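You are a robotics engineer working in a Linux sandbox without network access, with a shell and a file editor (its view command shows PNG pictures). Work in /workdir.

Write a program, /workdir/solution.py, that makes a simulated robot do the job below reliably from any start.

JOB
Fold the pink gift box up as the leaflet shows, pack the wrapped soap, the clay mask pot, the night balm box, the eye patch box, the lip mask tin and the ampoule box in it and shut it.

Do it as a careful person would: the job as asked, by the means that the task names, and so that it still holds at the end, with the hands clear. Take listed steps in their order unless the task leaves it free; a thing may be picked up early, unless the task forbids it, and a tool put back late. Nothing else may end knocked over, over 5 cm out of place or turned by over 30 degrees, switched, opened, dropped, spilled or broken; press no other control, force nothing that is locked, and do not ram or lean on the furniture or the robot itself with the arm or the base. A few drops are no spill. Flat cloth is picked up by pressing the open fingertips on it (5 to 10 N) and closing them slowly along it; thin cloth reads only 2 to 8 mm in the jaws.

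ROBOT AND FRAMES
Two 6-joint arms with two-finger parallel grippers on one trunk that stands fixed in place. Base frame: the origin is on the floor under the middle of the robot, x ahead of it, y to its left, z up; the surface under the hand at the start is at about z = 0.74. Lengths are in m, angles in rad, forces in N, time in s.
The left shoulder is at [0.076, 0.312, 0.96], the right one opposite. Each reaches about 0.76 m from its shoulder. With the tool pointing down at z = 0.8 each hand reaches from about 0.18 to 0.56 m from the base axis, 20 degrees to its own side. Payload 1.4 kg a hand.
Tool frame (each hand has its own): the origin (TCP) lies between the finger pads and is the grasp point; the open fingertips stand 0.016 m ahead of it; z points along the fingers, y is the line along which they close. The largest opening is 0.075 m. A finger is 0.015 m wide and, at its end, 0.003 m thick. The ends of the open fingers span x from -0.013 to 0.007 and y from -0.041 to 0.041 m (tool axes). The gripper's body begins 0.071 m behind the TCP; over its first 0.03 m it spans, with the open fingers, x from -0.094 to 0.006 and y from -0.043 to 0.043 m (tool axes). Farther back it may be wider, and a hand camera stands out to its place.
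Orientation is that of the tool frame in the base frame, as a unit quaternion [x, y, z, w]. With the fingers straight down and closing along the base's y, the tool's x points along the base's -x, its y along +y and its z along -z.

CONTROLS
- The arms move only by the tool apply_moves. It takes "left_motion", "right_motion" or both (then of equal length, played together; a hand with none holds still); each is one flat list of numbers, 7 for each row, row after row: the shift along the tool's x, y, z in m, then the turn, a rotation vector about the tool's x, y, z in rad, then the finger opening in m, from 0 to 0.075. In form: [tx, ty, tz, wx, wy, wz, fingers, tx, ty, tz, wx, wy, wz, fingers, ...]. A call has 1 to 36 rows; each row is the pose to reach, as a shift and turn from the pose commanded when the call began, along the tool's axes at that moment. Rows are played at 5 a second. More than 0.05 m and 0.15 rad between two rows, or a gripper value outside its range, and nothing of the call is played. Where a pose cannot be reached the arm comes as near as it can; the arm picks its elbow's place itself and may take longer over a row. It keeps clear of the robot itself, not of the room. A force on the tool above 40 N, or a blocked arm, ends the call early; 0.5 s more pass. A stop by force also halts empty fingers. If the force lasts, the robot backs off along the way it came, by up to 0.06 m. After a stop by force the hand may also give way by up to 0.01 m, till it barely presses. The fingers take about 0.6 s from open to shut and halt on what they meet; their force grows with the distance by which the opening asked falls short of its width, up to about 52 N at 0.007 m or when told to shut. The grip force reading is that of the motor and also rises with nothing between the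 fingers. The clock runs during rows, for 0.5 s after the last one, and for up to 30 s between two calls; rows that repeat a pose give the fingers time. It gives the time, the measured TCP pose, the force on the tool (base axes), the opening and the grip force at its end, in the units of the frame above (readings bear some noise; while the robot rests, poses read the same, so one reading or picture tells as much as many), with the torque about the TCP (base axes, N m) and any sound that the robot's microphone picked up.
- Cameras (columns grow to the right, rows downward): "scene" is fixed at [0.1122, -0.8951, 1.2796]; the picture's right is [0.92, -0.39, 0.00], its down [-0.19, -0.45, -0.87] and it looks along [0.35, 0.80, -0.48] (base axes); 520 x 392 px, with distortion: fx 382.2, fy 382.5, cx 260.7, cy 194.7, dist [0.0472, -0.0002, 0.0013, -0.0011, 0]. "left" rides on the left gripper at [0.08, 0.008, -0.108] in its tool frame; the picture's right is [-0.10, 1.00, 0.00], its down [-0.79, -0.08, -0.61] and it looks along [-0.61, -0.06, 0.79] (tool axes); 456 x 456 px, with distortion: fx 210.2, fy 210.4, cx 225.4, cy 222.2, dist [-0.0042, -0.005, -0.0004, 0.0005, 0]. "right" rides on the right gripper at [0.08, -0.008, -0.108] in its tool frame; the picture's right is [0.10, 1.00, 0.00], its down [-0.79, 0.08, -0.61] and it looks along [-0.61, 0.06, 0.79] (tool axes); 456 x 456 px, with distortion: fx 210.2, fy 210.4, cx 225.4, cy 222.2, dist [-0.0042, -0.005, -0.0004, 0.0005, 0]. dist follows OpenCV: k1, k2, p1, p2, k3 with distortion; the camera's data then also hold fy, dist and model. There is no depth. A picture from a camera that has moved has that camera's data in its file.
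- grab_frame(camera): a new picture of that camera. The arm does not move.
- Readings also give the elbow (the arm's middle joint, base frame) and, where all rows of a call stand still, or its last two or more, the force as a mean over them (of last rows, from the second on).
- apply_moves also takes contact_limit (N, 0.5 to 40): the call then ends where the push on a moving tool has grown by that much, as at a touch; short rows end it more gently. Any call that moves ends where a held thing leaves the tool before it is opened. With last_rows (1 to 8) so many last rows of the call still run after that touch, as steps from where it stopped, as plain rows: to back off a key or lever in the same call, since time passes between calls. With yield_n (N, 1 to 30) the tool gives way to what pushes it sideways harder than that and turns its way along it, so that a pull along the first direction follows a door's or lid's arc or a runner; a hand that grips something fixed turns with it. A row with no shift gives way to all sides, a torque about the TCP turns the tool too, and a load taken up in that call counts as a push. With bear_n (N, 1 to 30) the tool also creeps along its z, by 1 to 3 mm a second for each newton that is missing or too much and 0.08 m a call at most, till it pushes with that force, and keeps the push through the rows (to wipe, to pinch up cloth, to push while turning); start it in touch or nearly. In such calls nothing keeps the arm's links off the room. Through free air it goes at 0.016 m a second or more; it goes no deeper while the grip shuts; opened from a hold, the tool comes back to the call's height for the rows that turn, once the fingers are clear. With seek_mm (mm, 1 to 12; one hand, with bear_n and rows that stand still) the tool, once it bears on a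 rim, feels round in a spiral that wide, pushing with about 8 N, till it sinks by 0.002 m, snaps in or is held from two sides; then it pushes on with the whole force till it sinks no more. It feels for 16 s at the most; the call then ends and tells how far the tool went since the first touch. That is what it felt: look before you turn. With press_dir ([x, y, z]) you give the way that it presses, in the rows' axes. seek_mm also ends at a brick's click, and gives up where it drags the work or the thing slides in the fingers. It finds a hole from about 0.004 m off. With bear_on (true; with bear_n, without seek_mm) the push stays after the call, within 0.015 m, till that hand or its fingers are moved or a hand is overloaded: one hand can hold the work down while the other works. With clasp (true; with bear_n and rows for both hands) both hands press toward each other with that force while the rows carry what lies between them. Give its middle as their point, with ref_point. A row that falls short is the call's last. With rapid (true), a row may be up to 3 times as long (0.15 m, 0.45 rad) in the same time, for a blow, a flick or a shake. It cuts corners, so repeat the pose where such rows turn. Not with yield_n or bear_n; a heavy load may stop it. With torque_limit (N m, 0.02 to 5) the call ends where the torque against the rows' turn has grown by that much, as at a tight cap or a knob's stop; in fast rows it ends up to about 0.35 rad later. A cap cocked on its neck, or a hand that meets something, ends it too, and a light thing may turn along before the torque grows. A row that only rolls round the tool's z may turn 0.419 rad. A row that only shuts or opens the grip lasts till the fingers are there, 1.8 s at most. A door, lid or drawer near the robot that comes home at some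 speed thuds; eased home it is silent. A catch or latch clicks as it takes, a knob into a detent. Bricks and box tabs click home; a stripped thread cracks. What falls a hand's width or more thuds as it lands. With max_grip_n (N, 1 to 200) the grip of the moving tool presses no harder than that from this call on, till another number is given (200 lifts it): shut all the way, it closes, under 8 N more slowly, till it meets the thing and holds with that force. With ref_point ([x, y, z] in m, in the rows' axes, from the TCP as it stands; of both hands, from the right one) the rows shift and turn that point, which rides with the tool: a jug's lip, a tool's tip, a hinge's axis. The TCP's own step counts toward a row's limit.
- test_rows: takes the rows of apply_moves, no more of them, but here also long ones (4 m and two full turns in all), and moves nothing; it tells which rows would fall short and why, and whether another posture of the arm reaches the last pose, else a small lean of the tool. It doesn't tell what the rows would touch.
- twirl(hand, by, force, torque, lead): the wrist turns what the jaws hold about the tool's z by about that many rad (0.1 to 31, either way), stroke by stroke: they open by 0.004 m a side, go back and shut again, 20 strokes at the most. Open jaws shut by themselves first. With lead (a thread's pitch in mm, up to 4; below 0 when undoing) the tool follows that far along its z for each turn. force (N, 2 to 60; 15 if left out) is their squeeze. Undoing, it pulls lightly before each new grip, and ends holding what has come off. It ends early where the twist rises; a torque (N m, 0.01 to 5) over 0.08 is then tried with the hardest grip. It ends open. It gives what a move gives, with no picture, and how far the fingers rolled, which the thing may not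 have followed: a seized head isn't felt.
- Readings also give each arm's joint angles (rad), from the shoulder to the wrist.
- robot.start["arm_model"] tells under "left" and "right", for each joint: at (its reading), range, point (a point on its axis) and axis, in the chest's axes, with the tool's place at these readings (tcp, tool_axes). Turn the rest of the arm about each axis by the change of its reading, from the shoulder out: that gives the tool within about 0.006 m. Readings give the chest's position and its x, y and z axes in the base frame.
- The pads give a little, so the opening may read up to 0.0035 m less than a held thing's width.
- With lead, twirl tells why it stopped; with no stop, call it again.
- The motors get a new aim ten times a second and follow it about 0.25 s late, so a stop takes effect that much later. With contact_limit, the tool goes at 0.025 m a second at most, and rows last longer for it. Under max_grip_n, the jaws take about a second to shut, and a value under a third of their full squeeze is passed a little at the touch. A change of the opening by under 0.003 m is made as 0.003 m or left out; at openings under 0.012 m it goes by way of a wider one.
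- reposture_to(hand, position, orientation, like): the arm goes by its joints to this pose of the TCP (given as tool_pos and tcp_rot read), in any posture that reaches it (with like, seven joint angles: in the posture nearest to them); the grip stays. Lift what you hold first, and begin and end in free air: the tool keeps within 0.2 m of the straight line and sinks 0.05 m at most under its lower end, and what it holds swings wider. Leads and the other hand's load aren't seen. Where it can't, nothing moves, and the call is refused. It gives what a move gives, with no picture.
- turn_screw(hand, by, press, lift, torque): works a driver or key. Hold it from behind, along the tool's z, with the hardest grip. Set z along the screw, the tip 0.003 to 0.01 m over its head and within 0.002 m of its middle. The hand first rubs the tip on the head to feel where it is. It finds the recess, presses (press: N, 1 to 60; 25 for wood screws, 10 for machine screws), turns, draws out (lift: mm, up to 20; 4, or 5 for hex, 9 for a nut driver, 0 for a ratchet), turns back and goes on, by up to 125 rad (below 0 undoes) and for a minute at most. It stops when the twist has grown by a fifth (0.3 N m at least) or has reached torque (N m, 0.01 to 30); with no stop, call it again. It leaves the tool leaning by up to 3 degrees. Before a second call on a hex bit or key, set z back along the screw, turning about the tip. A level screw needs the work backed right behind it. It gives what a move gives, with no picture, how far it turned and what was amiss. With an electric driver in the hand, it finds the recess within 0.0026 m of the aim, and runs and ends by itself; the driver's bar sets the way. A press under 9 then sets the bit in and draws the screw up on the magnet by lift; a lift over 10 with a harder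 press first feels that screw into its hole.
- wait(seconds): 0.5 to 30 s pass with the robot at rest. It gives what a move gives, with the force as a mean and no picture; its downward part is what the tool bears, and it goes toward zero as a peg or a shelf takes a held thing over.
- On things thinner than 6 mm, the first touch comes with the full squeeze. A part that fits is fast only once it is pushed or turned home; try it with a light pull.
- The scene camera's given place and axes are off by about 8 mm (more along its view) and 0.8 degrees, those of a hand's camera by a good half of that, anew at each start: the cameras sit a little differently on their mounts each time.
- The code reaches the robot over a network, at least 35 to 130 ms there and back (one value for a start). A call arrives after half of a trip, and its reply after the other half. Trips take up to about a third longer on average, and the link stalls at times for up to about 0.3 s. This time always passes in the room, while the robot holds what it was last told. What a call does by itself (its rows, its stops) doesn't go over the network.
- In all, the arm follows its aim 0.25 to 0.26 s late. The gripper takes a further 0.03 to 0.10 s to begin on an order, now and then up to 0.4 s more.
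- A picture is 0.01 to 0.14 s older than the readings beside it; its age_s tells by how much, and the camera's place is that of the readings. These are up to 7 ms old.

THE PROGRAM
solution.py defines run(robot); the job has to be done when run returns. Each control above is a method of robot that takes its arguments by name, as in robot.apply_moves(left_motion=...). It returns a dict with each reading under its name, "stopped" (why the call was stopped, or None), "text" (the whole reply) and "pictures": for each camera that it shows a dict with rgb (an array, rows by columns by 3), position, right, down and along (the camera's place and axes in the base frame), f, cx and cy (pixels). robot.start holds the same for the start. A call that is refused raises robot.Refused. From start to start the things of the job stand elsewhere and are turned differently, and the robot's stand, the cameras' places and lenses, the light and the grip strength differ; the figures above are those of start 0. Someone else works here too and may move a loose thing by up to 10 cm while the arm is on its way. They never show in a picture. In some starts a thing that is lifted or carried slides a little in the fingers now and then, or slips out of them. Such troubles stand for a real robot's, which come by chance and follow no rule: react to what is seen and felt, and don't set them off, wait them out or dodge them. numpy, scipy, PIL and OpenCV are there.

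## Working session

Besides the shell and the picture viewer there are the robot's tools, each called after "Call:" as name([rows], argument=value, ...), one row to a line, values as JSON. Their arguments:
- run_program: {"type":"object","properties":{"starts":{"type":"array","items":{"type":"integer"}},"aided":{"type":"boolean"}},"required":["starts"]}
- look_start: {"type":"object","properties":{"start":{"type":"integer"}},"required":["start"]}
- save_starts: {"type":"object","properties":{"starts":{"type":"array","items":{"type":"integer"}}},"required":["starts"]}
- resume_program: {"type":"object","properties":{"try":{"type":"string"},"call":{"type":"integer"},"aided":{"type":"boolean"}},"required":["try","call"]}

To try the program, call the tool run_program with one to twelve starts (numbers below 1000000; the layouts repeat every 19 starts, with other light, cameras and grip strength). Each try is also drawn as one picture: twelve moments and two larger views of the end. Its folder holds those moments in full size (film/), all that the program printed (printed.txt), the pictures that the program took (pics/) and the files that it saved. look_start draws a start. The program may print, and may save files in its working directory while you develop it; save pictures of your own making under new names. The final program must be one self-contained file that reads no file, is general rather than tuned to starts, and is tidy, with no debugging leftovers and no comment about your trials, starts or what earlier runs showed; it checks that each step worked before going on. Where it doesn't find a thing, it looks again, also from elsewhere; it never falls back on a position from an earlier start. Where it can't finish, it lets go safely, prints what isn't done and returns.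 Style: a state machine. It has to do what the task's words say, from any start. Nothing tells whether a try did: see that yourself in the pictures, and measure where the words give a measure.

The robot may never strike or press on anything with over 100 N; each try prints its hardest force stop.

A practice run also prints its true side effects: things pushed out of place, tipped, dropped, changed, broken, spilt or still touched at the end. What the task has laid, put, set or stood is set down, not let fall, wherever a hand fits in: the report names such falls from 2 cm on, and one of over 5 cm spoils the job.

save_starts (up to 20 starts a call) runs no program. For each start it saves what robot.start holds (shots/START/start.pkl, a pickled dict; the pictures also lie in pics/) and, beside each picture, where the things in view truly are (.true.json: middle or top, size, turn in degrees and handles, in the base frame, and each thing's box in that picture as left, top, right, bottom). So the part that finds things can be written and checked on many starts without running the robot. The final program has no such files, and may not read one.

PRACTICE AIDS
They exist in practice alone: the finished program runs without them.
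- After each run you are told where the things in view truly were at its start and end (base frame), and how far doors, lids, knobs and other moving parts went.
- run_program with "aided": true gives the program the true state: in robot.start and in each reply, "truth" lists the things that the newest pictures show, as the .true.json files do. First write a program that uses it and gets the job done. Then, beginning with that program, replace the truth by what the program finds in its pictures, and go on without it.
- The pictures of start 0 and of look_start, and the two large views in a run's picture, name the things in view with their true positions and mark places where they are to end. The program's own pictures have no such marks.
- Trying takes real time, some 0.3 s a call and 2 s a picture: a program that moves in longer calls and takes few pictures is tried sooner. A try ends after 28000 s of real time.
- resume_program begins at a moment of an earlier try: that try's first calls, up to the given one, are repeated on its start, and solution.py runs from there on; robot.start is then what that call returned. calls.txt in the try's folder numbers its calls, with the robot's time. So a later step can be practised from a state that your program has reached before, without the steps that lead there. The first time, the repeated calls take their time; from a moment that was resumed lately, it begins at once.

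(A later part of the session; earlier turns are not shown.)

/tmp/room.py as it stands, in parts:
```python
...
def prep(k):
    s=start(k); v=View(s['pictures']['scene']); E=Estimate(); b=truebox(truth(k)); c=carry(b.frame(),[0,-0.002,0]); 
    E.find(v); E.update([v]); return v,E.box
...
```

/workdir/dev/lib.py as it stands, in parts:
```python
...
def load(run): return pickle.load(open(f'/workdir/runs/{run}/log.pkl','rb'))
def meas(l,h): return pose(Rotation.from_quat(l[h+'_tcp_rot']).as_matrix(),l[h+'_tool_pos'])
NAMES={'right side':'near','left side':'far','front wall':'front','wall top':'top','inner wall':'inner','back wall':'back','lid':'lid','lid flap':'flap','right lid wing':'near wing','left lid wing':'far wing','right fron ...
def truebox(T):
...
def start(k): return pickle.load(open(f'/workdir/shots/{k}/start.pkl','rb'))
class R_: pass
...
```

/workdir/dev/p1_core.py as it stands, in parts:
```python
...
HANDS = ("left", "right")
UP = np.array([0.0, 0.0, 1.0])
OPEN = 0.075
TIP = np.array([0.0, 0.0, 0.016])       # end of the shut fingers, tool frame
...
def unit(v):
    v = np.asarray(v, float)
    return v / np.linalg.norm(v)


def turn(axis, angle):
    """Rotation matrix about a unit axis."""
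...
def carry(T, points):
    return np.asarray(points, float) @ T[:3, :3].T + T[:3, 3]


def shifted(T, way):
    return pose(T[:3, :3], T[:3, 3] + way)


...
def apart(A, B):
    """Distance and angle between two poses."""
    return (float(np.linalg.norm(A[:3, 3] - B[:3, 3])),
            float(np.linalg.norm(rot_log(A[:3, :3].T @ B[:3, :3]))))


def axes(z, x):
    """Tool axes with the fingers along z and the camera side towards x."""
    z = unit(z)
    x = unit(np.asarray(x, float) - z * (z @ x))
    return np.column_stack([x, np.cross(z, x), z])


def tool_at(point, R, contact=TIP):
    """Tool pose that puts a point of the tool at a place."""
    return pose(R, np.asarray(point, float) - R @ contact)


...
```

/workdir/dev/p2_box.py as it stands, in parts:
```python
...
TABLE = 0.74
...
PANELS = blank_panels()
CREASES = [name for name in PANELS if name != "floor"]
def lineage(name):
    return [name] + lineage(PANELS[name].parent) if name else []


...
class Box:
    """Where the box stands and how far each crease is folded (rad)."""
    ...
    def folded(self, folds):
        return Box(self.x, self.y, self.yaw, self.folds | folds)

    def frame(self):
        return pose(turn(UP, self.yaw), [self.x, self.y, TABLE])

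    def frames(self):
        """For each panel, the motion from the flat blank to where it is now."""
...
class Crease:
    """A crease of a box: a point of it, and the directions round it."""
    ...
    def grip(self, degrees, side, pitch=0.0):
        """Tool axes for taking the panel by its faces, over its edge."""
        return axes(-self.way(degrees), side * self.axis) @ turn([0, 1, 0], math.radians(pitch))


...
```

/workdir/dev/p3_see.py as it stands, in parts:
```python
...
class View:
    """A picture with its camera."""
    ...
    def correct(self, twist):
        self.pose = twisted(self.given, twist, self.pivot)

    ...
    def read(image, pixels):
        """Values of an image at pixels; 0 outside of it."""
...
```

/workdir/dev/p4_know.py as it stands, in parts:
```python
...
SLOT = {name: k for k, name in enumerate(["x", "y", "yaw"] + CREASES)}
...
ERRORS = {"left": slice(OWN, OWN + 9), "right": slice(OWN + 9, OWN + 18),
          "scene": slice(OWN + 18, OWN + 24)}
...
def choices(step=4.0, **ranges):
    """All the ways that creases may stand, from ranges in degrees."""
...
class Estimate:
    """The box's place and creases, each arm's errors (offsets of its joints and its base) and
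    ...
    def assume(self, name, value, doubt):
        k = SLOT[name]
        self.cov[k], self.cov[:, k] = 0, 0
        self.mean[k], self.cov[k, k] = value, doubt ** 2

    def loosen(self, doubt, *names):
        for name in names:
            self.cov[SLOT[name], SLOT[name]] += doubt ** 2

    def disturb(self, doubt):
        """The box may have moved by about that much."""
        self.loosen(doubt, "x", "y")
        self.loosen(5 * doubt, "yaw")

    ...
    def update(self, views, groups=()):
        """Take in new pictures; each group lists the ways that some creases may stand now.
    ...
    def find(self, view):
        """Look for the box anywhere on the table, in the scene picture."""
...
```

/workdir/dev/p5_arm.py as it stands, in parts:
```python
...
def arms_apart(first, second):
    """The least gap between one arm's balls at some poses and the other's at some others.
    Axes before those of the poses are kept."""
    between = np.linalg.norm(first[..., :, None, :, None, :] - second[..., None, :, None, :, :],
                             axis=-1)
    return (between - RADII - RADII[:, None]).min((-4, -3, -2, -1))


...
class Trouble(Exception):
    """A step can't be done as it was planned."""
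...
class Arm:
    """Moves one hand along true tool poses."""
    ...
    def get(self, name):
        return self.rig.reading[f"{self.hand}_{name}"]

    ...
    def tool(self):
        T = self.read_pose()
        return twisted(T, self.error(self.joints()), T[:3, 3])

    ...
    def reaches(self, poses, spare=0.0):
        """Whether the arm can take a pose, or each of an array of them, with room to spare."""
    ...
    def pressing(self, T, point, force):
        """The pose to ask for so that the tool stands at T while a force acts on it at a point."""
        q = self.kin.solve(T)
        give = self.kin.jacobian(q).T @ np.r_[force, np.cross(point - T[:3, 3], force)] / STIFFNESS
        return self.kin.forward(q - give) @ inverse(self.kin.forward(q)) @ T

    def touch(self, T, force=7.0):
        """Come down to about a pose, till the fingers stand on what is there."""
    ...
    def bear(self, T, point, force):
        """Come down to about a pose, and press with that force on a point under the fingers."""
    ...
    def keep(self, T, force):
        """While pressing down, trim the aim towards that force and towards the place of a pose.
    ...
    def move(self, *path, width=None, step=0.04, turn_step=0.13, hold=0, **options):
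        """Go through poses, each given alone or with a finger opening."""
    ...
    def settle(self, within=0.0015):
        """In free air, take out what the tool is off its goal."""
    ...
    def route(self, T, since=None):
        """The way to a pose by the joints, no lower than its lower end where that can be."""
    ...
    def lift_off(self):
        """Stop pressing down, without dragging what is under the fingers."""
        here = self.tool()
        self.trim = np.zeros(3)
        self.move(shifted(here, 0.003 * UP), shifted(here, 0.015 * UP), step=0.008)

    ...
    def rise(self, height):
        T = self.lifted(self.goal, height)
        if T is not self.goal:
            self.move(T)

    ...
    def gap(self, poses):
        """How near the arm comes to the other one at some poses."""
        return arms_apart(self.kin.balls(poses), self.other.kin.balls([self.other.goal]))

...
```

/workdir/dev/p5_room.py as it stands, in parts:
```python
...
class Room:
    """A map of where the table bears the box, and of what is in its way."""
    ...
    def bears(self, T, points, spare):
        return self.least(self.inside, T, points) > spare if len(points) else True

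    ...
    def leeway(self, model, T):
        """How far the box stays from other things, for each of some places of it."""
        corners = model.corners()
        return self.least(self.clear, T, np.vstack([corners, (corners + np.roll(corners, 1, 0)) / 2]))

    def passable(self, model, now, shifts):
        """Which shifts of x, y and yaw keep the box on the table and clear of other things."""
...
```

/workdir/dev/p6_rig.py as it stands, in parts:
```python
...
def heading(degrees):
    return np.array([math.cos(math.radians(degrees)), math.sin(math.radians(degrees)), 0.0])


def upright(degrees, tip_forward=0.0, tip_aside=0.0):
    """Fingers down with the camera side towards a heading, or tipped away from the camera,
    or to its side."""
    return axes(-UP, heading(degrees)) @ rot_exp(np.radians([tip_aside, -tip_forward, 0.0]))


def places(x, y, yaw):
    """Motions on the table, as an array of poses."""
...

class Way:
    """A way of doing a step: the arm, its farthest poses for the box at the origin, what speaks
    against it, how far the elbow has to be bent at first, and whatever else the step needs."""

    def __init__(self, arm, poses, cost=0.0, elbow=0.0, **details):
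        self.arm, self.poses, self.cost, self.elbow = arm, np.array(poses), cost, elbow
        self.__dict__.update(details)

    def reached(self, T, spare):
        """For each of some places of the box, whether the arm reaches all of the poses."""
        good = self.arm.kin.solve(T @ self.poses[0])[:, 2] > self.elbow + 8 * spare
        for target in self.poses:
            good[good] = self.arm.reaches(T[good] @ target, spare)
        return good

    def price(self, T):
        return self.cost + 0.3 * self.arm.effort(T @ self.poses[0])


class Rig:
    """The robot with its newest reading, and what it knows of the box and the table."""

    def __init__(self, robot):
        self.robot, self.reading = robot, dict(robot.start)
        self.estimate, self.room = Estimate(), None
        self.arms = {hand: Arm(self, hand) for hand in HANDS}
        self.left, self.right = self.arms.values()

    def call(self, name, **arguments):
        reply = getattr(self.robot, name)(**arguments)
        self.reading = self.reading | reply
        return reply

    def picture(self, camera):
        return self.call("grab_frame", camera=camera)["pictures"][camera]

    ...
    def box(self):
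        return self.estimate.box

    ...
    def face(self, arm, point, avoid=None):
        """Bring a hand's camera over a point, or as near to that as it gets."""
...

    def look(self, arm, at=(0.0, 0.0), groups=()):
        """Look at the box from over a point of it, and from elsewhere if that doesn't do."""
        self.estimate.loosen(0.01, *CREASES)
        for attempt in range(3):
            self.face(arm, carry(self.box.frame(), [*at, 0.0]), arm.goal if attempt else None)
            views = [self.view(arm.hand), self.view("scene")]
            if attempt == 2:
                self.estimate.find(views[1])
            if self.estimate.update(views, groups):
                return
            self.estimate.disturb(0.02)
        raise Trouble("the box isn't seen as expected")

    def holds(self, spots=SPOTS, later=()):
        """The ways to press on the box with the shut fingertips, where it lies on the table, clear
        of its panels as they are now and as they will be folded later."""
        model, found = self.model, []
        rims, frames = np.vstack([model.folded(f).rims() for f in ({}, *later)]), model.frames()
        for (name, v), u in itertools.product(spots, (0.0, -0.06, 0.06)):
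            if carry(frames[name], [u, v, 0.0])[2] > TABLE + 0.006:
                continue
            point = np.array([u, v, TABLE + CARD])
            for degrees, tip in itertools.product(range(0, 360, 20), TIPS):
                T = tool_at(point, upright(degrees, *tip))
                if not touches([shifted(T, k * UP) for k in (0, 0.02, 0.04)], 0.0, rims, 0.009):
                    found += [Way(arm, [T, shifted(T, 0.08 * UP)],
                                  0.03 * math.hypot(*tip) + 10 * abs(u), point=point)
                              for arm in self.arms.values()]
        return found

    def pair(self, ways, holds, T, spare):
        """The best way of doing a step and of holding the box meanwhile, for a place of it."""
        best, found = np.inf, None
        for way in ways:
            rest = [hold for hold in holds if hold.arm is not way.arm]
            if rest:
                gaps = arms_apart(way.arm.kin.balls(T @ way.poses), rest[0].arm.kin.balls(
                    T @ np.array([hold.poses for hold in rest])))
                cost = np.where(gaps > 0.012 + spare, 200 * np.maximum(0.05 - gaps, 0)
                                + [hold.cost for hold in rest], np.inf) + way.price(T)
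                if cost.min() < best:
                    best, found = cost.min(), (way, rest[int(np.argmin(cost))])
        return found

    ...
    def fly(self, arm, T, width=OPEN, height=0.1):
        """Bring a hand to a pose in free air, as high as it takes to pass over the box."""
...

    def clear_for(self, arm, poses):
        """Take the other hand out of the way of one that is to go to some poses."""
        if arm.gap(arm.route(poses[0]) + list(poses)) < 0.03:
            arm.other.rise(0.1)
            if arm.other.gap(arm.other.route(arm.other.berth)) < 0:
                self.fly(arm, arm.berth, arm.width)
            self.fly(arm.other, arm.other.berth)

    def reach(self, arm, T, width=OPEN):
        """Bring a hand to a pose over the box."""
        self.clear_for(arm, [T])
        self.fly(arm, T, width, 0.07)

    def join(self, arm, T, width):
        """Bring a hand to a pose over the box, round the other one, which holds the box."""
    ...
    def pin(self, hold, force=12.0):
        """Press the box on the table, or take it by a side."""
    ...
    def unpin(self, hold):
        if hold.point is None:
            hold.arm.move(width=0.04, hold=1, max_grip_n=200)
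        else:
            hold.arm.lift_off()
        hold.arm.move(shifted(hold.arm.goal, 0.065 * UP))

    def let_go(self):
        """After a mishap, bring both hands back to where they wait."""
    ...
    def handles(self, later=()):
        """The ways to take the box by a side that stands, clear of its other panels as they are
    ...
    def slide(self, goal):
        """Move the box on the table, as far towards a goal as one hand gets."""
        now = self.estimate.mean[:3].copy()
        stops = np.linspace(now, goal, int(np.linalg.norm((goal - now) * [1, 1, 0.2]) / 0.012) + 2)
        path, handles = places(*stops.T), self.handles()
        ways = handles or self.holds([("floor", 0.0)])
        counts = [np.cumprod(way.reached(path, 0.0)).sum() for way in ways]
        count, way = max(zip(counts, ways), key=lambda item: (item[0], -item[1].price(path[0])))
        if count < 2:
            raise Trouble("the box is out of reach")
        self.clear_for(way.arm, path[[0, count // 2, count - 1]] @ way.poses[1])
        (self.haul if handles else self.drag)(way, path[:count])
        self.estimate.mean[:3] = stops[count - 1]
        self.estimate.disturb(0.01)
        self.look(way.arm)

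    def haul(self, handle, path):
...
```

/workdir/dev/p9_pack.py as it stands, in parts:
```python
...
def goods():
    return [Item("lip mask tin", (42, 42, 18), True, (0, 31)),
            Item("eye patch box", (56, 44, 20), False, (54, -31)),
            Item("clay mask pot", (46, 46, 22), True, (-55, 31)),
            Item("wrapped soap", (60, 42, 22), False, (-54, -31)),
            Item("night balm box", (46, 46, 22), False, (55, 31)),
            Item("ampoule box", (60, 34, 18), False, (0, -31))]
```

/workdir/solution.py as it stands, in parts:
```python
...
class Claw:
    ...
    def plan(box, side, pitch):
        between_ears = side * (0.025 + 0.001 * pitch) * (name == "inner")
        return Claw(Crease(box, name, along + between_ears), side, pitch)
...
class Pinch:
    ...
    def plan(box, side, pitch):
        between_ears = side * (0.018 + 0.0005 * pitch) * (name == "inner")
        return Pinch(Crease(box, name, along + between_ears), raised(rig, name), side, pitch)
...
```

```bash
cd /workdir; python3 - <<'EOF'
s=open('dev/p6_rig.py').read()
def sub(a,b,new):
    global s
    i=s.index(a); j=s.index(b,i) if b else len(s); s=s[:i]+new+s[j:]
sub('class Way:','    def reached','''class Way:
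    """A way of doing a step: the arm, its farthest poses for the box at the origin, what speaks
    against it, and whatever else the step needs."""
    elbow = 0.0                         # how far the elbow has to be bent at the first pose
    beside = slice(None)                # of the other arm's poses, those that it meets

    def __init__(self, arm, poses, cost=0.0, **details):
        self.arm, self.poses, self.cost = arm, np.array(poses), cost
        self.__dict__.update(details)

''')
sub('    def __init__(self, robot):','    def picture','''    def __init__(self, robot):
        self.robot, self.reading, self.heard = robot, dict(robot.start), ""
        self.estimate, self.room = Estimate(), None
        self.unseen = None                  # the arm and the stroke whose outcome isn't seen yet
        self.arms = {hand: Arm(self, hand) for hand in HANDS}
        self.left, self.right = self.arms.values()

    def call(self, name, **arguments):
        reply = getattr(self.robot, name)(**arguments)
        self.reading, self.heard = self.reading | reply, self.heard + (reply.get("heard") or "")
        return reply

''')
sub('    def look(self','    def holds','''    def look(self, arm, at=(0.0, 0.0), groups=()):
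        """Look at the box from over a point of it, and from elsewhere if that doesn't do."""
        self.estimate.loosen(0.01, *CREASES)
        if abs(arm.other.goal[1, 3] - self.box.y) < 0.3:
            self.park(arm.other)
        for attempt in range(4):
            self.face(arm, carry(self.box.frame(), [*at, 0.0]), arm.goal if attempt else None)
            views = [self.view(arm.hand), self.view("scene")]
            if attempt > 1:
                self.estimate.find(views[1])
            if self.estimate.update(views, groups):
                return
            self.estimate.disturb(0.02)
        raise Trouble("the box isn't seen as expected")

    def glance(self, arm):
        """From where a hand is about to work, make sure of where the box stands."""
        before = self.place
        self.estimate.disturb(0.004)
        seen = self.estimate.update([self.view(arm.hand), self.view("scene")])
        shift, angle = apart(before, self.place)
        if not seen or shift > 0.02 or angle > 0.15:
            raise Trouble("the box isn't where it was")

    def review(self):
        """See what the last stroke has done."""
        if self.unseen:
            arm, stroke = self.unseen
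            self.estimate.disturb(0.008)
            self.estimate.loosen(0.07, *[name for name in CREASES if any(
                self.estimate.angle(crease) > 5 for crease in lineage(name)[:-1])])
            self.look(arm, stroke.watched, stroke.outcomes)
            self.unseen = None

''')
sub('    def pair(self','    def fly','''    def team(self, way, helps, T, spare):
        """For a way of doing a step at a place of the box, the best of each group of ways for the
        other hand to help, and what speaks against the whole."""
        balls, price, chosen = way.arm.kin.balls(T @ way.poses), way.price(T), []
        for group in helps:
            group = [other for other in group if other.arm is not way.arm]
            if not group:
                return np.inf, None
            gaps = arms_apart(balls[group[0].beside], way.arm.other.kin.balls(
                T @ np.array([other.poses for other in group])))
            costs = np.where(gaps > 0.012 + spare, 200 * np.maximum(0.05 - gaps, 0)
                             + [other.cost for other in group], np.inf)
            price += costs.min()
            chosen.append(group[int(np.argmin(costs))])
        return price, (way, *chosen)

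    def choose(self, ways, helps, footing, T, spare):
        """The first of some places of the box at which a step can be done, and how."""
        able = (np.array([way.reached(T, spare) for way in ways]) & self.room.bears(T, footing, spare)
                & (self.room.leeway(self.model, T) > 0.012 + spare))
        for k in np.flatnonzero(able.any(0))[:40]:
            near = []
            for group in helps:
                poses = T[k] @ np.array([other.poses for other in group])
                reached = {arm: arm.reaches(poses, spare).all(1) for arm in self.arms.values()}
                near.append([other for n, other in enumerate(group) if reached[other.arm][n]])
            price, team = min((self.team(way, near, T[k], spare)
                               for way in itertools.compress(ways, able[:, k])), key=lambda t: t[0])
            if price < np.inf:
                return k, team
        return None, None

    def station(self, ways, helps=(), footing=()):
        """See to it that the box stands where one of some ways of doing a step is in reach,
        together with one way of each group of helps, and with the points of footing over the
        table. It gives the best ways, or None if there is no such place."""
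        turns = np.radians(np.arange(-64, 65, 8)) if self.handles() else [0.0]
        shifts = np.array(np.meshgrid(np.arange(-0.21, 0.22, 0.015), np.arange(-0.3, 0.31, 0.03),
                                      turns)).reshape(3, -1).T
        shifts = shifts[np.argsort(np.linalg.norm(shifts * [1, 1, 0.2], axis=1))]
        for _ in range(5 if ways and all(helps) else 0):
            for spare in (0.008, 0.0):
                team = self.choose(ways, helps, footing, self.place[None], spare)[1]
                if team:
                    return team
            now = self.estimate.mean[:3]
            goals = now + shifts[self.room.passable(self.model, now, shifts)]
            batches = itertools.product((0.018, 0.01), np.array_split(goals, len(goals) // 100 + 1))
            for spare, batch in batches:
                k, team = self.choose(ways, helps, footing, places(*batch.T), spare)
                if team:
                    self.slide(batch[k])
                    break
            else:
                break
        return None

''')
sub('    def clear_for','    def reach(','''    def park(self, arm):
        """Bring a hand to where it waits, after the other one if that is in its way."""
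        arm.rise(0.1)
        if arm.gap(arm.route(arm.berth)) < 0:
            self.fly(arm.other, arm.other.berth, arm.other.width)
        self.fly(arm, arm.berth)

    def clear_for(self, arm, poses):
        """Take the other hand out of the way of one that is to go to some poses."""
        if arm.gap(arm.route(poses[0]) + list(poses)) < 0.03:
            self.park(arm.other)

''')
s=s.replace('''        self.estimate.mean[:3] = stops[count - 1]
        self.estimate.disturb(0.01)
        self.look(way.arm)
''','''        self.estimate.mean[:3] = stops[count - 1]
        self.estimate.disturb(0.015)
        self.look(way.arm)
''')
open('dev/p6_rig.py','w').write(s)
EOF
cat > dev/p7_fold.py <<'EOF'


# ---------------------------------------------------------------- strokes

PAD = 0.003                             # thickness of a fingertip
PRESS = 19.0                            # N with which the claw stands on the card


def raised(box, name):
    """The angle at which a panel's edge stands over its crease."""
    return math.degrees(box.folds[name] + (box.folds["top"] if name == "inner" else 0))


def edge_crease(box, name, between_ears):
    """A panel's crease, at the place where a hand takes its edge."""
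    return Crease(box, name, between_ears if name == "inner"
                  else -0.015 * PANELS[name].axis[1] * ("wing" in name))


def kinds_of(leans, pitches):
    """Ways to hold a hand at a crease and what speaks against them: its side, lean and pitch."""
    return {(side, lean, pitch): 0.1 * (abs(lean - leans[0]) + abs(pitch))
            for side in (1, -1) for lean in leans for pitch in pitches}


class Stroke:
    """A hand's work on the box. hover gives the pose and the opening from which it begins, poses
    its farthest poses, and play does it. Afterwards the box is looked at from over the watched
    point, where each group of outcomes lists the ways that some creases may stand."""
    footing = [(0.0, 0.0, 0.0)]         # points that have to be over the table
    elbow = 0.0

    def expect(self, name, low, high):
        """The stroke leaves a crease between two angles."""
        panel = PANELS[name]
        self.watched = panel.hinge[:2] * [0.33, 0.85]
        self.outcomes = [choices(3.0, **{name: (low, high)})]


def perform(rig, plan, kinds, pins=None, aids=None, arms=None):
    """Make the best of some kinds of a stroke that plan gives for a box and a kind. Meanwhile the
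    other hand holds the box down by one of the pins, and helps by one of the aids, if any are
    given. It tells whether there was room for that."""
    strokes = {kind: plan(rig.model, *kind) for kind in kinds}
    ways = [Way(arm, stroke.poses(), kinds[kind], kind=kind, elbow=stroke.elbow)
            for kind, stroke in strokes.items() for arm in arms or rig.arms.values()]
    team = rig.station(ways, [group for group in (pins, aids) if group is not None],
                       strokes[ways[0].kind].footing)
    if not team:
        return False
    way, *helps = team
    arm, stroke = way.arm, plan(rig.box, *way.kind)
    rig.unseen = arm, stroke
    if pins:
        rig.pin(helps[0], 15.0)
        rig.join(arm, *stroke.hover())
    else:
        rig.clear_for(arm, rig.place @ way.poses)
        rig.reach(arm, *stroke.hover())
    rig.glance(arm)
    plan(rig.box, *way.kind).play(arm, *helps[1 if pins else 0:])
    if pins:
        rig.unpin(helps[0])
    return True


class Claw(Stroke):
    """The hand as a claw for a panel that lies flat: one fingertip stands on the card inside the
    crease, and the other takes the panel's edge by friction and brings it up as the hand rolls."""

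    def __init__(self, box, name, side, pitch, roll, elbow):
        self.crease = edge_crease(box, name, side * (0.025 + 0.001 * pitch))
        self.side, self.pitch, self.roll, self.elbow = side, pitch, roll, elbow
        self.inset, self.flat = OPEN - self.crease.length - 0.009, raised(box, name) < 5
        self.footing = [self.crease.at(-0.03, 0), self.crease.at(self.crease.length + 0.015, 0)]
        self.expect(name, 0, raised(box, name) + 40)

    def sole(self, width, share):
        """A point between the inner fingertip (share 0) and the outer one (1), tool frame."""
        return np.array([0.0015 - 0.0055 * np.sign(self.pitch),
                         self.side * (width / 2 + PAD) * (1 - 2 * share), 0.016])

    def pose(self, roll, width=OPEN, share=0.0, place=None):
        if place is None:
            place = self.crease.at(-self.inset - PAD, 0)
        return tool_at(place, self.crease.grip(90 + roll, self.side, self.pitch),
                       self.sole(width, share))

    def hover(self):
        return shifted(self.pose(0), 0.07 * UP), OPEN

    def poses(self):
        return [self.pose(0), self.hover()[0], self.pose(self.roll, 0.06)]

    def press(self, arm, rolls, share, opening=None, force=PRESS, **options):
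        """Roll about the point that the hand stands on, wherever that has got to."""
        now = arm.get("gripper_width")
        place = carry(arm.tool(), self.sole(now, share))
        arm.move(*[arm.pressing(self.pose(roll, opening or now, share, place), place, force * UP)
                   for roll in rolls], turn_step=0.149, **options)
        arm.keep(None, force)

    def bite(self, arm, roll):
        """Stand on the card and close on the edge. At a flat panel both fingertips have to be
        down, and the fingers then stall. It gives the roll at which they do, or None."""
        share, shut = 0.4 if self.flat else 0.0, self.inset + self.crease.length - 0.005
        self.press(arm, [roll], share)
        for _ in range(4):
            before = arm.tool()[:3, 3]
            arm.move(width=shut, hold=2, max_grip_n=25)
            if not self.flat or arm.get("grip_force") > 8:
                return roll
            outward = (arm.tool()[:3, 3] - before) @ self.crease.out > 0.002
            roll += 1.4 if outward else -1.4
            arm.move(width=OPEN, hold=1)
            self.press(arm, [roll], share)
        return None

    def play(self, arm):
        last = max(r for r in range(self.roll, 49) if r == self.roll or arm.reaches(self.pose(r, 0.06)))
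        inward = unit((arm.kin.base - self.crease.point) * [1, 1, 0])
        roll = (-0.8 if self.flat else 1.7) + 1.2 * inward @ self.crease.out    # the arm gives way
        arm.touch(self.pose(roll))
        arm.trim = np.zeros(3)
        level = self.bite(arm, roll)
        if level is not None:
            roll = level + 6
            self.press(arm, [roll], 0, width=self.crease.length - 0.002, max_grip_n=6)
            with contextlib.suppress(Slip):
                while roll < last and arm.get("gripper_width") > self.crease.length:
                    rolls = np.minimum(roll + np.array([6.5, 13]), last)
                    roll = rolls[-1]
                    self.press(arm, np.unique(rolls), 0)
        arm.width = arm.get("gripper_width")
        self.press(arm, [roll], 0.4 * (level is None), OPEN, 8, width=OPEN, max_grip_n=200)
        arm.trim, place = np.zeros(3), carry(arm.tool(), self.sole(OPEN, 0))
        arm.move(self.pose(roll, place=place + 0.012 * UP), self.pose(0, place=place + 0.08 * UP),
                 step=0.02)


def claw_up(rig, name, attempt):
    """Bring a flat panel's edge off the table, with as long a roll as there is room for."""
    pitches = np.roll([8, -8], attempt)
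    return any(perform(rig, lambda box, *kind: Claw(box, name, *kind),
                       {(side, pitch, roll, elbow): 20 * k - 5 * side
                        for k, pitch in enumerate(pitches) for side in (1, -1)}, arms=[rig.right])
               for roll, elbow in ((42, 1.15), (34, 1.0), (26, 0.8)))


class Pinch(Stroke):
    """The hand holds a panel by its faces, over its edge, and swings it about the crease."""
    LIFT = 0.005                        # the crease is held a little off the table

    def __init__(self, box, name, side, pitch, last):
        self.crease, self.angle = edge_crease(box, name, 0.0), raised(box, name)
        self.side, self.pitch, self.last = side, pitch, last
        self.first = float(np.clip(52 + self.angle, 55, max(self.angle, 90)))
        edge = self.crease.at(self.crease.length, self.angle)
        room = (edge[2] - TABLE - 0.003) / self.crease.way(self.first)[2]
        self.depth = min(room - 0.006 * abs(math.sin(math.radians(pitch))), 0.02)
        self.footing = [self.crease.at(-0.02, 0)]
        self.expect(name, 0, 100)

    def pose(self, angle, lift=0.0, aside=0.0):
        """With the panel's edge between the fingers, at an angle of the panel."""
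        R = self.crease.grip(max(angle, self.first), self.side, self.pitch)
        edge = self.crease.at(self.crease.length, angle) + lift * UP
        return tool_at(edge - self.depth * self.crease.way(max(angle, self.first))
                       + aside * R[:, 1] * self.side, R)

    def approach(self):
        """Over the edge and round it, with the outer finger just clear of it."""
        T = self.pose(self.angle, aside=0.008)
        ends = carry(T, [[x, y, TIP[2]] for x in (-0.004, 0.007) for y in (-0.025, 0.025)])
        T = shifted(T, UP * max(TABLE + 0.003 - ends[:, 2].min(), 0.0))
        return [shifted(T, 0.075 * UP), shifted(T, 0.015 * UP - 0.012 * T[:3, 2]), T]

    def hover(self):
        return self.approach()[0], 0.044

    def poses(self):
        return self.approach() + [self.pose(a, self.LIFT)
                                  for a in np.linspace(self.first, self.last, 5)]

    def play(self, arm):
        _, near, T = self.approach()
        arm.move(near, hold=1)
        arm.settle()
        arm.move(T, step=0.01)
        arm.move((self.pose(self.angle), 0.012), step=0.004)
        arm.move(width=0, hold=2, max_grip_n=12)
        angles = np.linspace(self.angle, self.last, int(abs(self.last - self.angle) / 8) + 2)
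        arm.move(*[self.pose(a, self.LIFT * min(k / 3, 1)) for k, a in enumerate(angles)][1:],
                 hold=2, max_grip_n=35)
        rest = max(0.53 * self.last + 3, self.first)
        arm.move(*[self.pose(a, 0.5 * self.LIFT) for a in np.linspace(self.last, rest, 8)[1:]])
        arm.move(width=0.04, hold=1, max_grip_n=200)
        arm.move(shifted(arm.goal, 0.04 * self.crease.way(rest)))


def swing_up(rig, name, *lasts):
    """Pinch a panel whose edge is off the table and fold it to the first of some angles that
    there is room for."""
    return any(perform(rig, lambda box, *kind: Pinch(box, name, *kind),
                       {(side, pitch, last): 0.3 * abs(pitch) for side in (1, -1)
                        for pitch in (0, 15, -15, 28, -28)}, arms=[rig.right]) for last in lasts)


class Clamp(Stroke):
    """One fingertip stands on the card behind a panel that is up, and the other one lays the
    panel down flat towards it."""
    RADIUS = 0.027                      # of the place where the outer fingertip pushes

    def __init__(self, box, name, side, pitch):
        self.crease, self.side, self.pitch = edge_crease(box, name, 0.0), side, pitch
        self.inset = self.crease.length + 0.005
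        self.place = self.crease.at(-self.inset - PAD, 0)
        self.footing = [self.place]
        self.expect(name, 20, 110)

    def pose(self, roll, width, place):
        sole = [0.0015 - 0.0055 * np.sign(self.pitch), self.side * (width / 2 + PAD), TIP[2]]
        return tool_at(place, self.crease.grip(90 + roll, self.side, self.pitch), sole), width

    def at(self, angle, place):
        """With the outer fingertip on the panel at an angle of it."""
        out, up, _ = self.RADIUS * heading(angle) + [self.inset, 0, 0]
        return self.pose(math.degrees(math.atan2(up, out)), math.hypot(out, up), place)

    def poses(self):
        T = self.pose(7, OPEN, self.place)[0]
        return [shifted(T, 0.014 * self.crease.out + z * UP) for z in (0.08, 0.011)] + [T] + [
            self.at(angle, self.place)[0] for angle in (90, 125, 180)]

    def hover(self):
        return self.poses()[0], OPEN

    def play(self, arm):
        over, beside, T = self.poses()[:3]
        arm.move(beside, step=0.025)
        arm.bear(T, self.place, 10.0)
        place = self.place + (arm.tool()[2, 3] - T[2, 3]) * UP
        rows = [self.pose(20, OPEN, place)] + [self.at(a, place) for a in range(60, 186, 8)]
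        path = [(arm.pressing(T, place, 10 * UP), width) for T, width in rows]
        arm.move(*path, hold=4, max_grip_n=15)
        arm.move(*path[::-1], max_grip_n=200)
        arm.lift_off()
        arm.move(over)


def clamp_down(rig, name):
    return perform(rig, lambda box, *kind: Clamp(box, name, *kind),
                   {(side, pitch): 0.1 * abs(pitch) for side in (1, -1)
                    for pitch in (0, 12, -12, 24, -24)}, arms=[rig.right])


class Scoop(Stroke):
    """The pad of one open finger takes a panel's edge, which is off the table, and carries it round
    the crease; past the upright, the fingertip presses the panel down."""

    def __init__(self, box, name, side, lean, pitch):
        self.crease = edge_crease(box, name, side * (0.012 + 0.0005 * pitch))
        self.side, self.axes = side, self.crease.grip(90 - lean, side, pitch)
        self.first, self.last = raised(box, name), 168 if name == "inner" else 172
        self.depth = min(self.crease.at(self.crease.length, self.first)[2] - TABLE - 0.004, 0.012)
        self.expect(name, 0, 110)

    def pose(self, angle, push=0.0):
        crease = self.crease
        depth = np.interp(angle, [self.first, max(70, self.first + 1)], [self.depth, 0.012])
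        return tool_at(crease.at(crease.length, angle) - depth * crease.way(max(angle, 90))
                       - push * crease.out, self.axes, [0.0015, -self.side * OPEN / 2, TIP[2]])

    def approach(self):
        return [shifted(self.pose(self.first, -0.012), z * UP) for z in (0.075, 0.006, 0.0)]

    def hover(self):
        return self.approach()[0], OPEN

    def path(self):
        angles = np.linspace(self.first, self.last, int((self.last - self.first) / 7) + 2)
        pushes = np.interp(angles, [30, 60, 120, 160], [0.014, 0.008, 0.006, 0.0])
        return list(map(self.pose, angles, pushes))

    def retreat(self):
        """Let the panel come back to where it stays."""
        return [*map(self.pose, np.linspace(self.last, 88, 9)[1:]), self.pose(88, -0.006),
                shifted(self.pose(88, -0.006), 0.05 * UP)]

    def poses(self):
        return self.approach()[::2] + self.path()[::-5] + self.retreat()[-1:]

    def play(self, arm):
        _, near, down = self.approach()
        arm.move(near, step=0.025, hold=1)
        arm.settle()
        arm.move(down, self.path()[0], step=0.01, hold=1)
        arm.move(*self.path(), hold=10)
        arm.move(*self.retreat())


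def scoop_side(rig, name):
    return perform(rig, lambda box, *kind: Scoop(box, name, *kind), kinds_of((15, 7), (0, 15, -15)),
                   rig.holds(later=[{name: math.radians(a)} for a in (90, 125, 172)]))
EOF
cat > dev/p8_wall.py <<'EOF'


# ---------------------------------------------------------------- the ears and the front wall

PITCHES = (0, 12, -12, 24, -24)


class Fork(Stroke):
    """The fingers straddle an ear from above, and the wrist rolls it round its crease."""
    LAST = 148

    def __init__(self, box, name, side, lean):
        wall = PANELS[name].parent
        self.first = math.degrees(box.folds[name])
        self.loose = Crease(box, name)
        self.held = Crease(box.folded({wall: math.radians(90 - lean)}), name)
        self.righting = -0.009 * (UP + Crease(box, wall).out)     # pulls the side upright
        self.side = side                # 1 with the camera towards the ear's tip
        self.expect(name, 0, 120)

    def pose(self, degrees, crease=None):
        crease = crease or self.held
        down = -self.held.axis * np.sign(self.held.axis[2])
        return tool_at(crease.at(0.035 + 0.008 * self.side, degrees),
                       axes(down, self.side * self.held.way(degrees)))

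    def hover(self):
        return shifted(self.pose(self.first, self.loose), 0.07 * UP), 0.04

    def poses(self):
        return [self.hover()[0], self.pose(self.first, self.loose), shifted(self.pose(85), 0.07 * UP),
                *map(self.pose, np.linspace(self.first, self.LAST, 4)[1:])]

    def play(self, arm):
        arm.move(self.pose(self.first, self.loose), step=0.02, hold=1)
        arm.settle(0.003)
        arm.move((self.pose(self.first), 0.012), step=0.004)
        arm.move(*map(self.pose, np.linspace(self.first, self.LAST, 18)), width=0.004, hold=6)
        arm.move(*map(self.pose, np.linspace(self.LAST, 85, 8)[1:]))
        arm.move(width=0, max_grip_n=5)
        arm.move(shifted(arm.goal, self.righting), step=0.004, hold=1)
        arm.move(width=0.025, max_grip_n=200)
        arm.move(shifted(arm.goal, 0.07 * UP))


def fork_ear(rig, name):
    return perform(rig, lambda box, *kind: Fork(box, name, *kind),
                   {(side, lean): 0.2 * lean for side in (1, -1) for lean in (5, 12)}, rig.holds())


class Squeeze(Stroke):
    """One finger backs a side from outside, and the other one lays its ear flat against it."""
    RADIUS = 0.034                      # of the place where the inner finger pushes

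    def __init__(self, box, name, side, pitch):
        self.crease = Crease(box.folded({PANELS[name].parent: math.pi / 2}), name)
        self.first = math.degrees(box.folds[name]) - 20
        self.axes = axes(-UP, -side * self.crease.out) @ turn([0, 1, 0], math.radians(pitch))
        top = np.array([0.007 if side > 0 else -0.021, 0.0, TIP[2] - 0.019])
        self.lead = -self.axes @ (top - TIP) @ self.crease.out     # of the edge that meets the ear
        self.expect(name, 50, 115)

    def pose(self, angle, outer=0.002):
        out, inner, _ = self.RADIUS * heading(angle)
        point = (self.crease.point + (out + self.lead * min(1, (180 - angle) / 45)) * self.crease.out
                 + (inner - outer) / 2 * self.crease.up + 0.005 * UP)
        return tool_at(point, self.axes), max(inner + outer, 0.0)

    def hover(self):
        T, width = self.pose(self.first, 0.014)
        return shifted(T, 0.075 * UP), width

    def path(self):
        return [self.pose(a, np.interp(a, [90, 120, 180], [0.01, 0.002, 0.0]))
                for a in np.linspace(self.first, 180, 14)]

    def poses(self):
        return [T for T, _ in [self.hover(), self.pose(self.first, 0.014)] + self.path()[::-6]]

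    def play(self, arm):
        arm.move(self.pose(self.first, 0.014), step=0.025, hold=1)
        arm.settle(0.003)
        arm.move(*self.path(), hold=5, max_grip_n=12)
        T, width = self.pose(65, 0.012)
        arm.move(*self.path()[:3:-1], (T, width), shifted(T, 0.075 * UP), max_grip_n=200)


def squeeze_ear(rig, name):
    return perform(rig, lambda box, *kind: Squeeze(box, name, *kind),
                   {(side, pitch): 0.1 * abs(pitch) + 3 * (side < 0) for side in (1, -1)
                    for pitch in (0, 15, -15, 28, -28)}, rig.holds())


def back_pins(rig):
    return rig.holds([("floor", -0.055)])


def scoop_inner(rig):
    return perform(rig, lambda box, *kind: Scoop(box, "inner", *kind), kinds_of((15, 7), PITCHES),
                   back_pins(rig))


def strip(wall, bend, radius):
    """A place on the inner wall, as (outward, up) from the front wall's crease, for an angle of
    the front wall and of the inner wall against it."""
    return (0.056 * heading(wall) + radius * heading(wall + bend))[:2]


class Lift(Stroke):
    """The fingers pinch the standing inner wall and draw the front wall up by it."""
    watched, outcomes = (0.0, 0.08), [choices(6.0, front=(0, 60), inner=(45, 100))]

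    def __init__(self, box, side, lean, pitch):
        self.crease = Crease(box, "front", side * (0.012 + 0.0005 * pitch))
        self.side, self.lean, self.pitch = side, lean, pitch
        self.wall = raised(box, "front")
        self.slant = min(self.wall + raised(box, "inner"), 90 + lean)

    def pose(self, wall, slant):
        out, up = strip(wall, slant - wall, 0.036)
        return tool_at(self.crease.point + out * self.crease.out + up * UP,
                       self.crease.grip(slant, self.side, self.pitch))

    def hover(self):
        return shifted(self.pose(self.wall, self.slant), 0.06 * UP), 0.04

    def path(self):
        return list(map(self.pose, np.linspace(self.wall, 66, 10),
                        np.linspace(self.slant, 90 + self.lean, 10)))

    def retreat(self):
        end = self.pose(38, 90 + self.lean)
        return [end, shifted(end, -0.045 * end[:3, 2])]

    def poses(self):
        return [self.hover()[0], *self.path()[::3], self.retreat()[1]]

    def play(self, arm):
        arm.move(self.path()[0], step=0.02, hold=1)
        arm.settle(0.003)
        arm.move(width=0, hold=2, max_grip_n=20)
        arm.move(*self.path(), hold=4)
        low, away = self.retreat()
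        arm.move(low, step=0.012)
        arm.move(width=0.04, hold=1, max_grip_n=200)
        arm.move(away)


def lift_front(rig):
    return perform(rig, Lift, kinds_of((25, 15), PITCHES), back_pins(rig))


class Tuck(Stroke):
    """The open hand leans over the front wall. The outer finger raises the wall and backs it,
    while the inner one folds the inner wall down over the ears. Then the hand holds the double
    wall together, and the other one presses its ridge down till the tabs click into the floor."""
    LEAN = 45
    watched = (0.0, 0.05)
    outcomes = [[folds | {"top": 0.25} for folds in choices(7.0, front=(20, 90), inner=(50, 110))]
                + [dict.fromkeys(("front", "inner", "top"), math.pi / 2)]]

    def __init__(self, box, side, pitch, aside, hold_pitch):
        self.crease = Crease(box, "front", side * (0.012 + 0.0005 * pitch))
        self.side, self.pitch, self.first = side, pitch, raised(box, "front")
        crease = Crease(box, "front", aside)
        self.holding = tool_at(crease.point - 0.0024 * crease.out + 0.024 * UP,
                               crease.grip(90, side, hold_pitch))

    def pose(self, outer, lean, width):
        """With the outer fingertip at a place, as (outward, up) from the crease."""
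        point = self.crease.point + outer[0] * self.crease.out + outer[1] * UP
        return tool_at(point, self.crease.grip(90 - lean, self.side, self.pitch),
                       [0.0015, -self.side * width / 2, TIP[2]]), width

    def hover(self, height=0.09):
        out, up = strip(self.first, 0, 0)
        return self.pose((out + 0.016, max(up - 0.018, 0.011) + height), self.LEAN, OPEN)

    def raising(self):
        return [self.pose(0.043 * heading(wall) + [0.005, 0, 0], self.LEAN, OPEN)
                for wall in np.linspace(self.first, 90, 7)]

    def tucking(self, bend, off):
        inner = strip(90, bend, 0.032)
        outer = np.array([0.0, np.interp(bend, [60, 90, 120, 150], [0.043, 0.036, 0.03, 0.024])])
        lean = math.degrees(math.atan2(inner[1] - outer[1], outer[0] - inner[0]))
        return self.pose(outer + [off, 0], np.clip(lean, 0, self.LEAN),
                         float(np.linalg.norm(inner - outer)))

    def poses(self):
        return [T for T, _ in (self.hover(), self.hover(0), self.raising()[-1], self.tucking(110, 0),
                               self.tucking(165, 0))] + [shifted(self.holding, 0.06 * UP), self.holding]

    def fold(self, arm, off):
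        """Close on the two walls, and give way again if the inner one sticks."""
        for bend in (85, 100, 115, 130, 145, 160, 180):
            arm.move(self.tucking(bend, off), step=0.008, max_grip_n=20)
            if arm.get("gripper_width") > arm.width + 0.009:
                arm.move(self.tucking(90, off), self.tucking(70, off), step=0.008)
                return False
        return True

    def latch(self, arm, press):
        rig, other = arm.rig, arm.other
        arm.move(self.holding, width=0.014, step=0.015, hold=1, max_grip_n=200)
        arm.settle(0.002)
        arm.move(width=0, hold=2, max_grip_n=10)
        other.lift_off()
        rig.join(other, rig.place @ press.poses[1], press.width)
        rig.heard = ""
        for aside in (0.0, 0.005, -0.005):
            T = shifted(rig.place @ press.poses[0], aside * self.crease.out)
            with contextlib.suppress(Halt):
                other.bear(T, carry(T, TIP), 30.0)
                arm.move(width=0.012, hold=2, max_grip_n=200)
            arm.move(width=0, hold=2, max_grip_n=10)
            other.lift_off()
            if "click" in rig.heard:
                break

    def play(self, arm, press):
        arm.move(self.hover(0), step=0.02, hold=1)
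        arm.settle(0.002)
        arm.move(*self.raising(), hold=1)
        if any(self.fold(arm, off) for off in (0.004, 0.002, 0.0, -0.002)):
            arm.move(width=0, hold=2, max_grip_n=40)
            self.latch(arm, press)
            arm.move(width=0.04, hold=2, max_grip_n=200)
            arm.move(shifted(arm.goal, 0.06 * UP))
        else:
            arm.move(*self.raising()[::-1], self.hover(0), self.hover(), max_grip_n=200)


def ridge_presses(rig):
    """The ways to press on the front wall's ridge, with the fingertips staggered across it."""
    found = []
    for u, across, half, pitch in itertools.product(
            (-0.075, -0.05, 0.05, 0.075), (20, 35, 50, -20, -35, -50), (90, 270), (0, 15, -15)):
        T = tool_at([u, 0.071, TABLE + 0.056], upright(half + across, pitch))
        found += [Way(arm, [T, shifted(T, 0.045 * UP)], 0.1 * abs(pitch), beside=slice(-1, None),
                      width=0.008 / abs(heading(across)[1]) - PAD) for arm in rig.arms.values()]
    return found


def tuck_front(rig):
    return perform(rig, Tuck, {(side, pitch, aside, held): 0.1 * abs(pitch) + 0.03 * abs(held)
                               for side in (1, -1) for pitch in PITCHES for aside in (0.06, -0.06)
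                               for held in (0, 25 * side * np.sign(-aside))},
                   back_pins(rig), ridge_presses(rig))


# ---------------------------------------------------------------- the lid

class Hoist(Stroke):
    """The fingers pinch a wing, which turns between them, and raise the lid and the back wall."""
    watched, outcomes = (0.0, -0.08), [choices(5.0, back=(0, 70), lid=(-10, 20))]

    def __init__(self, box, wing, pitch):
        self.box, self.wing, sign = box, wing, PANELS[wing].out[0]
        self.first = raised(box, "back")
        self.spot = [sign * 0.1235, -0.2405, 0.0]
        self.axes = (box.frame()[:3, :3] @ turn([0, 1, 0], sign * (math.pi / 2 - box.folds[wing]))
                     @ upright(-90, pitch))

    def pose(self, back, lift=0.0):
        T = self.box.folded({"back": math.radians(back)}).frames()[self.wing]
        return tool_at(carry(T, self.spot) + lift * UP, self.axes, [0.001, 0.0, 0.009])

    def hover(self):
        return self.pose(self.first, 0.07), 0.04

    def poses(self):
        return [self.hover()[0], self.pose(self.first), self.pose(45, 0.055), self.pose(82)]

    def play(self, arm):
        arm.move(self.pose(self.first, 0.03), hold=1)
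        arm.settle()
        arm.move(self.pose(self.first), step=0.015, hold=1)
        arm.move(width=0, hold=2, max_grip_n=4)
        arm.move(*[self.pose(a, 0.005) for a in np.linspace(self.first, 82, 18)], hold=3)
        arm.move(*[self.pose(a, 0.005) for a in np.linspace(82, 45, 9)])
        arm.move(width=0.016, hold=1, max_grip_n=200)
        arm.move(shifted(arm.goal, -0.05 * self.axes[:, 2]))


def hoist_back(rig):
    return perform(rig, Hoist, {(wing, pitch): 0.2 * abs(pitch) for pitch in (0, 12, -12)
                                for wing in ("far wing", "near wing")},
                   rig.holds([("floor", 0.036)], [{"back": math.pi / 2}]), arms=[rig.right])


class Nudge:
    """The shut fingers lean over the front wall and push the lid's flap in."""

    def __init__(self, box, side, pitch):
        self.crease, self.side = Crease(box, "front"), side
        self.axes = self.crease.grip(60, side, pitch)

    def at(self, v, z):
        return tool_at(self.crease.point + (v - 0.0745) * self.crease.out + z * UP, self.axes,
                       [0.0015, self.side * PAD, TIP[2]])

    def on(self, gape, fold, clear=0.0):
        """For the angle by which the lid is still open, and that of the flap."""
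        v, z, _ = (0.142 * heading(gape) + 0.029 * heading(gape - fold)
                   + clear * heading(gape - fold + 90) + [-0.0765, 0.052, 0.0])
        return self.at(v, z)

    def poses(self):
        return [self.on(30, 48, 0.04), self.at(0.061, 0.06), self.at(0.12, 0.1)]


class Shut(Stroke):
    """The shut fingers get behind the lid's end and carry it over. Then they go astride its hinge:
    one backs the back wall, and the other lowers the lid while the other hand pushes the flap in."""
    LEAN = 35
    watched = (0.0, -0.03)
    outcomes = [choices(5.0, back=(20, 90), lid=(0, 95)), choices(5.0, flap=(10, 95))]

    def __init__(self, box, side, pitch):
        self.crease, self.side, self.pitch = Crease(box, "back"), side, pitch
        self.back, self.first = raised(box, "back"), raised(box, "back") + raised(box, "lid")

    def behind(self, slant, clear=0.0):
        """For an angle of the lid over the table behind the box."""
        back = np.interp(slant, [self.first, max(98, self.first + 20)], [self.back, 90])
        edge = self.crease.at(0.052, back) + 0.142 * self.crease.way(slant)
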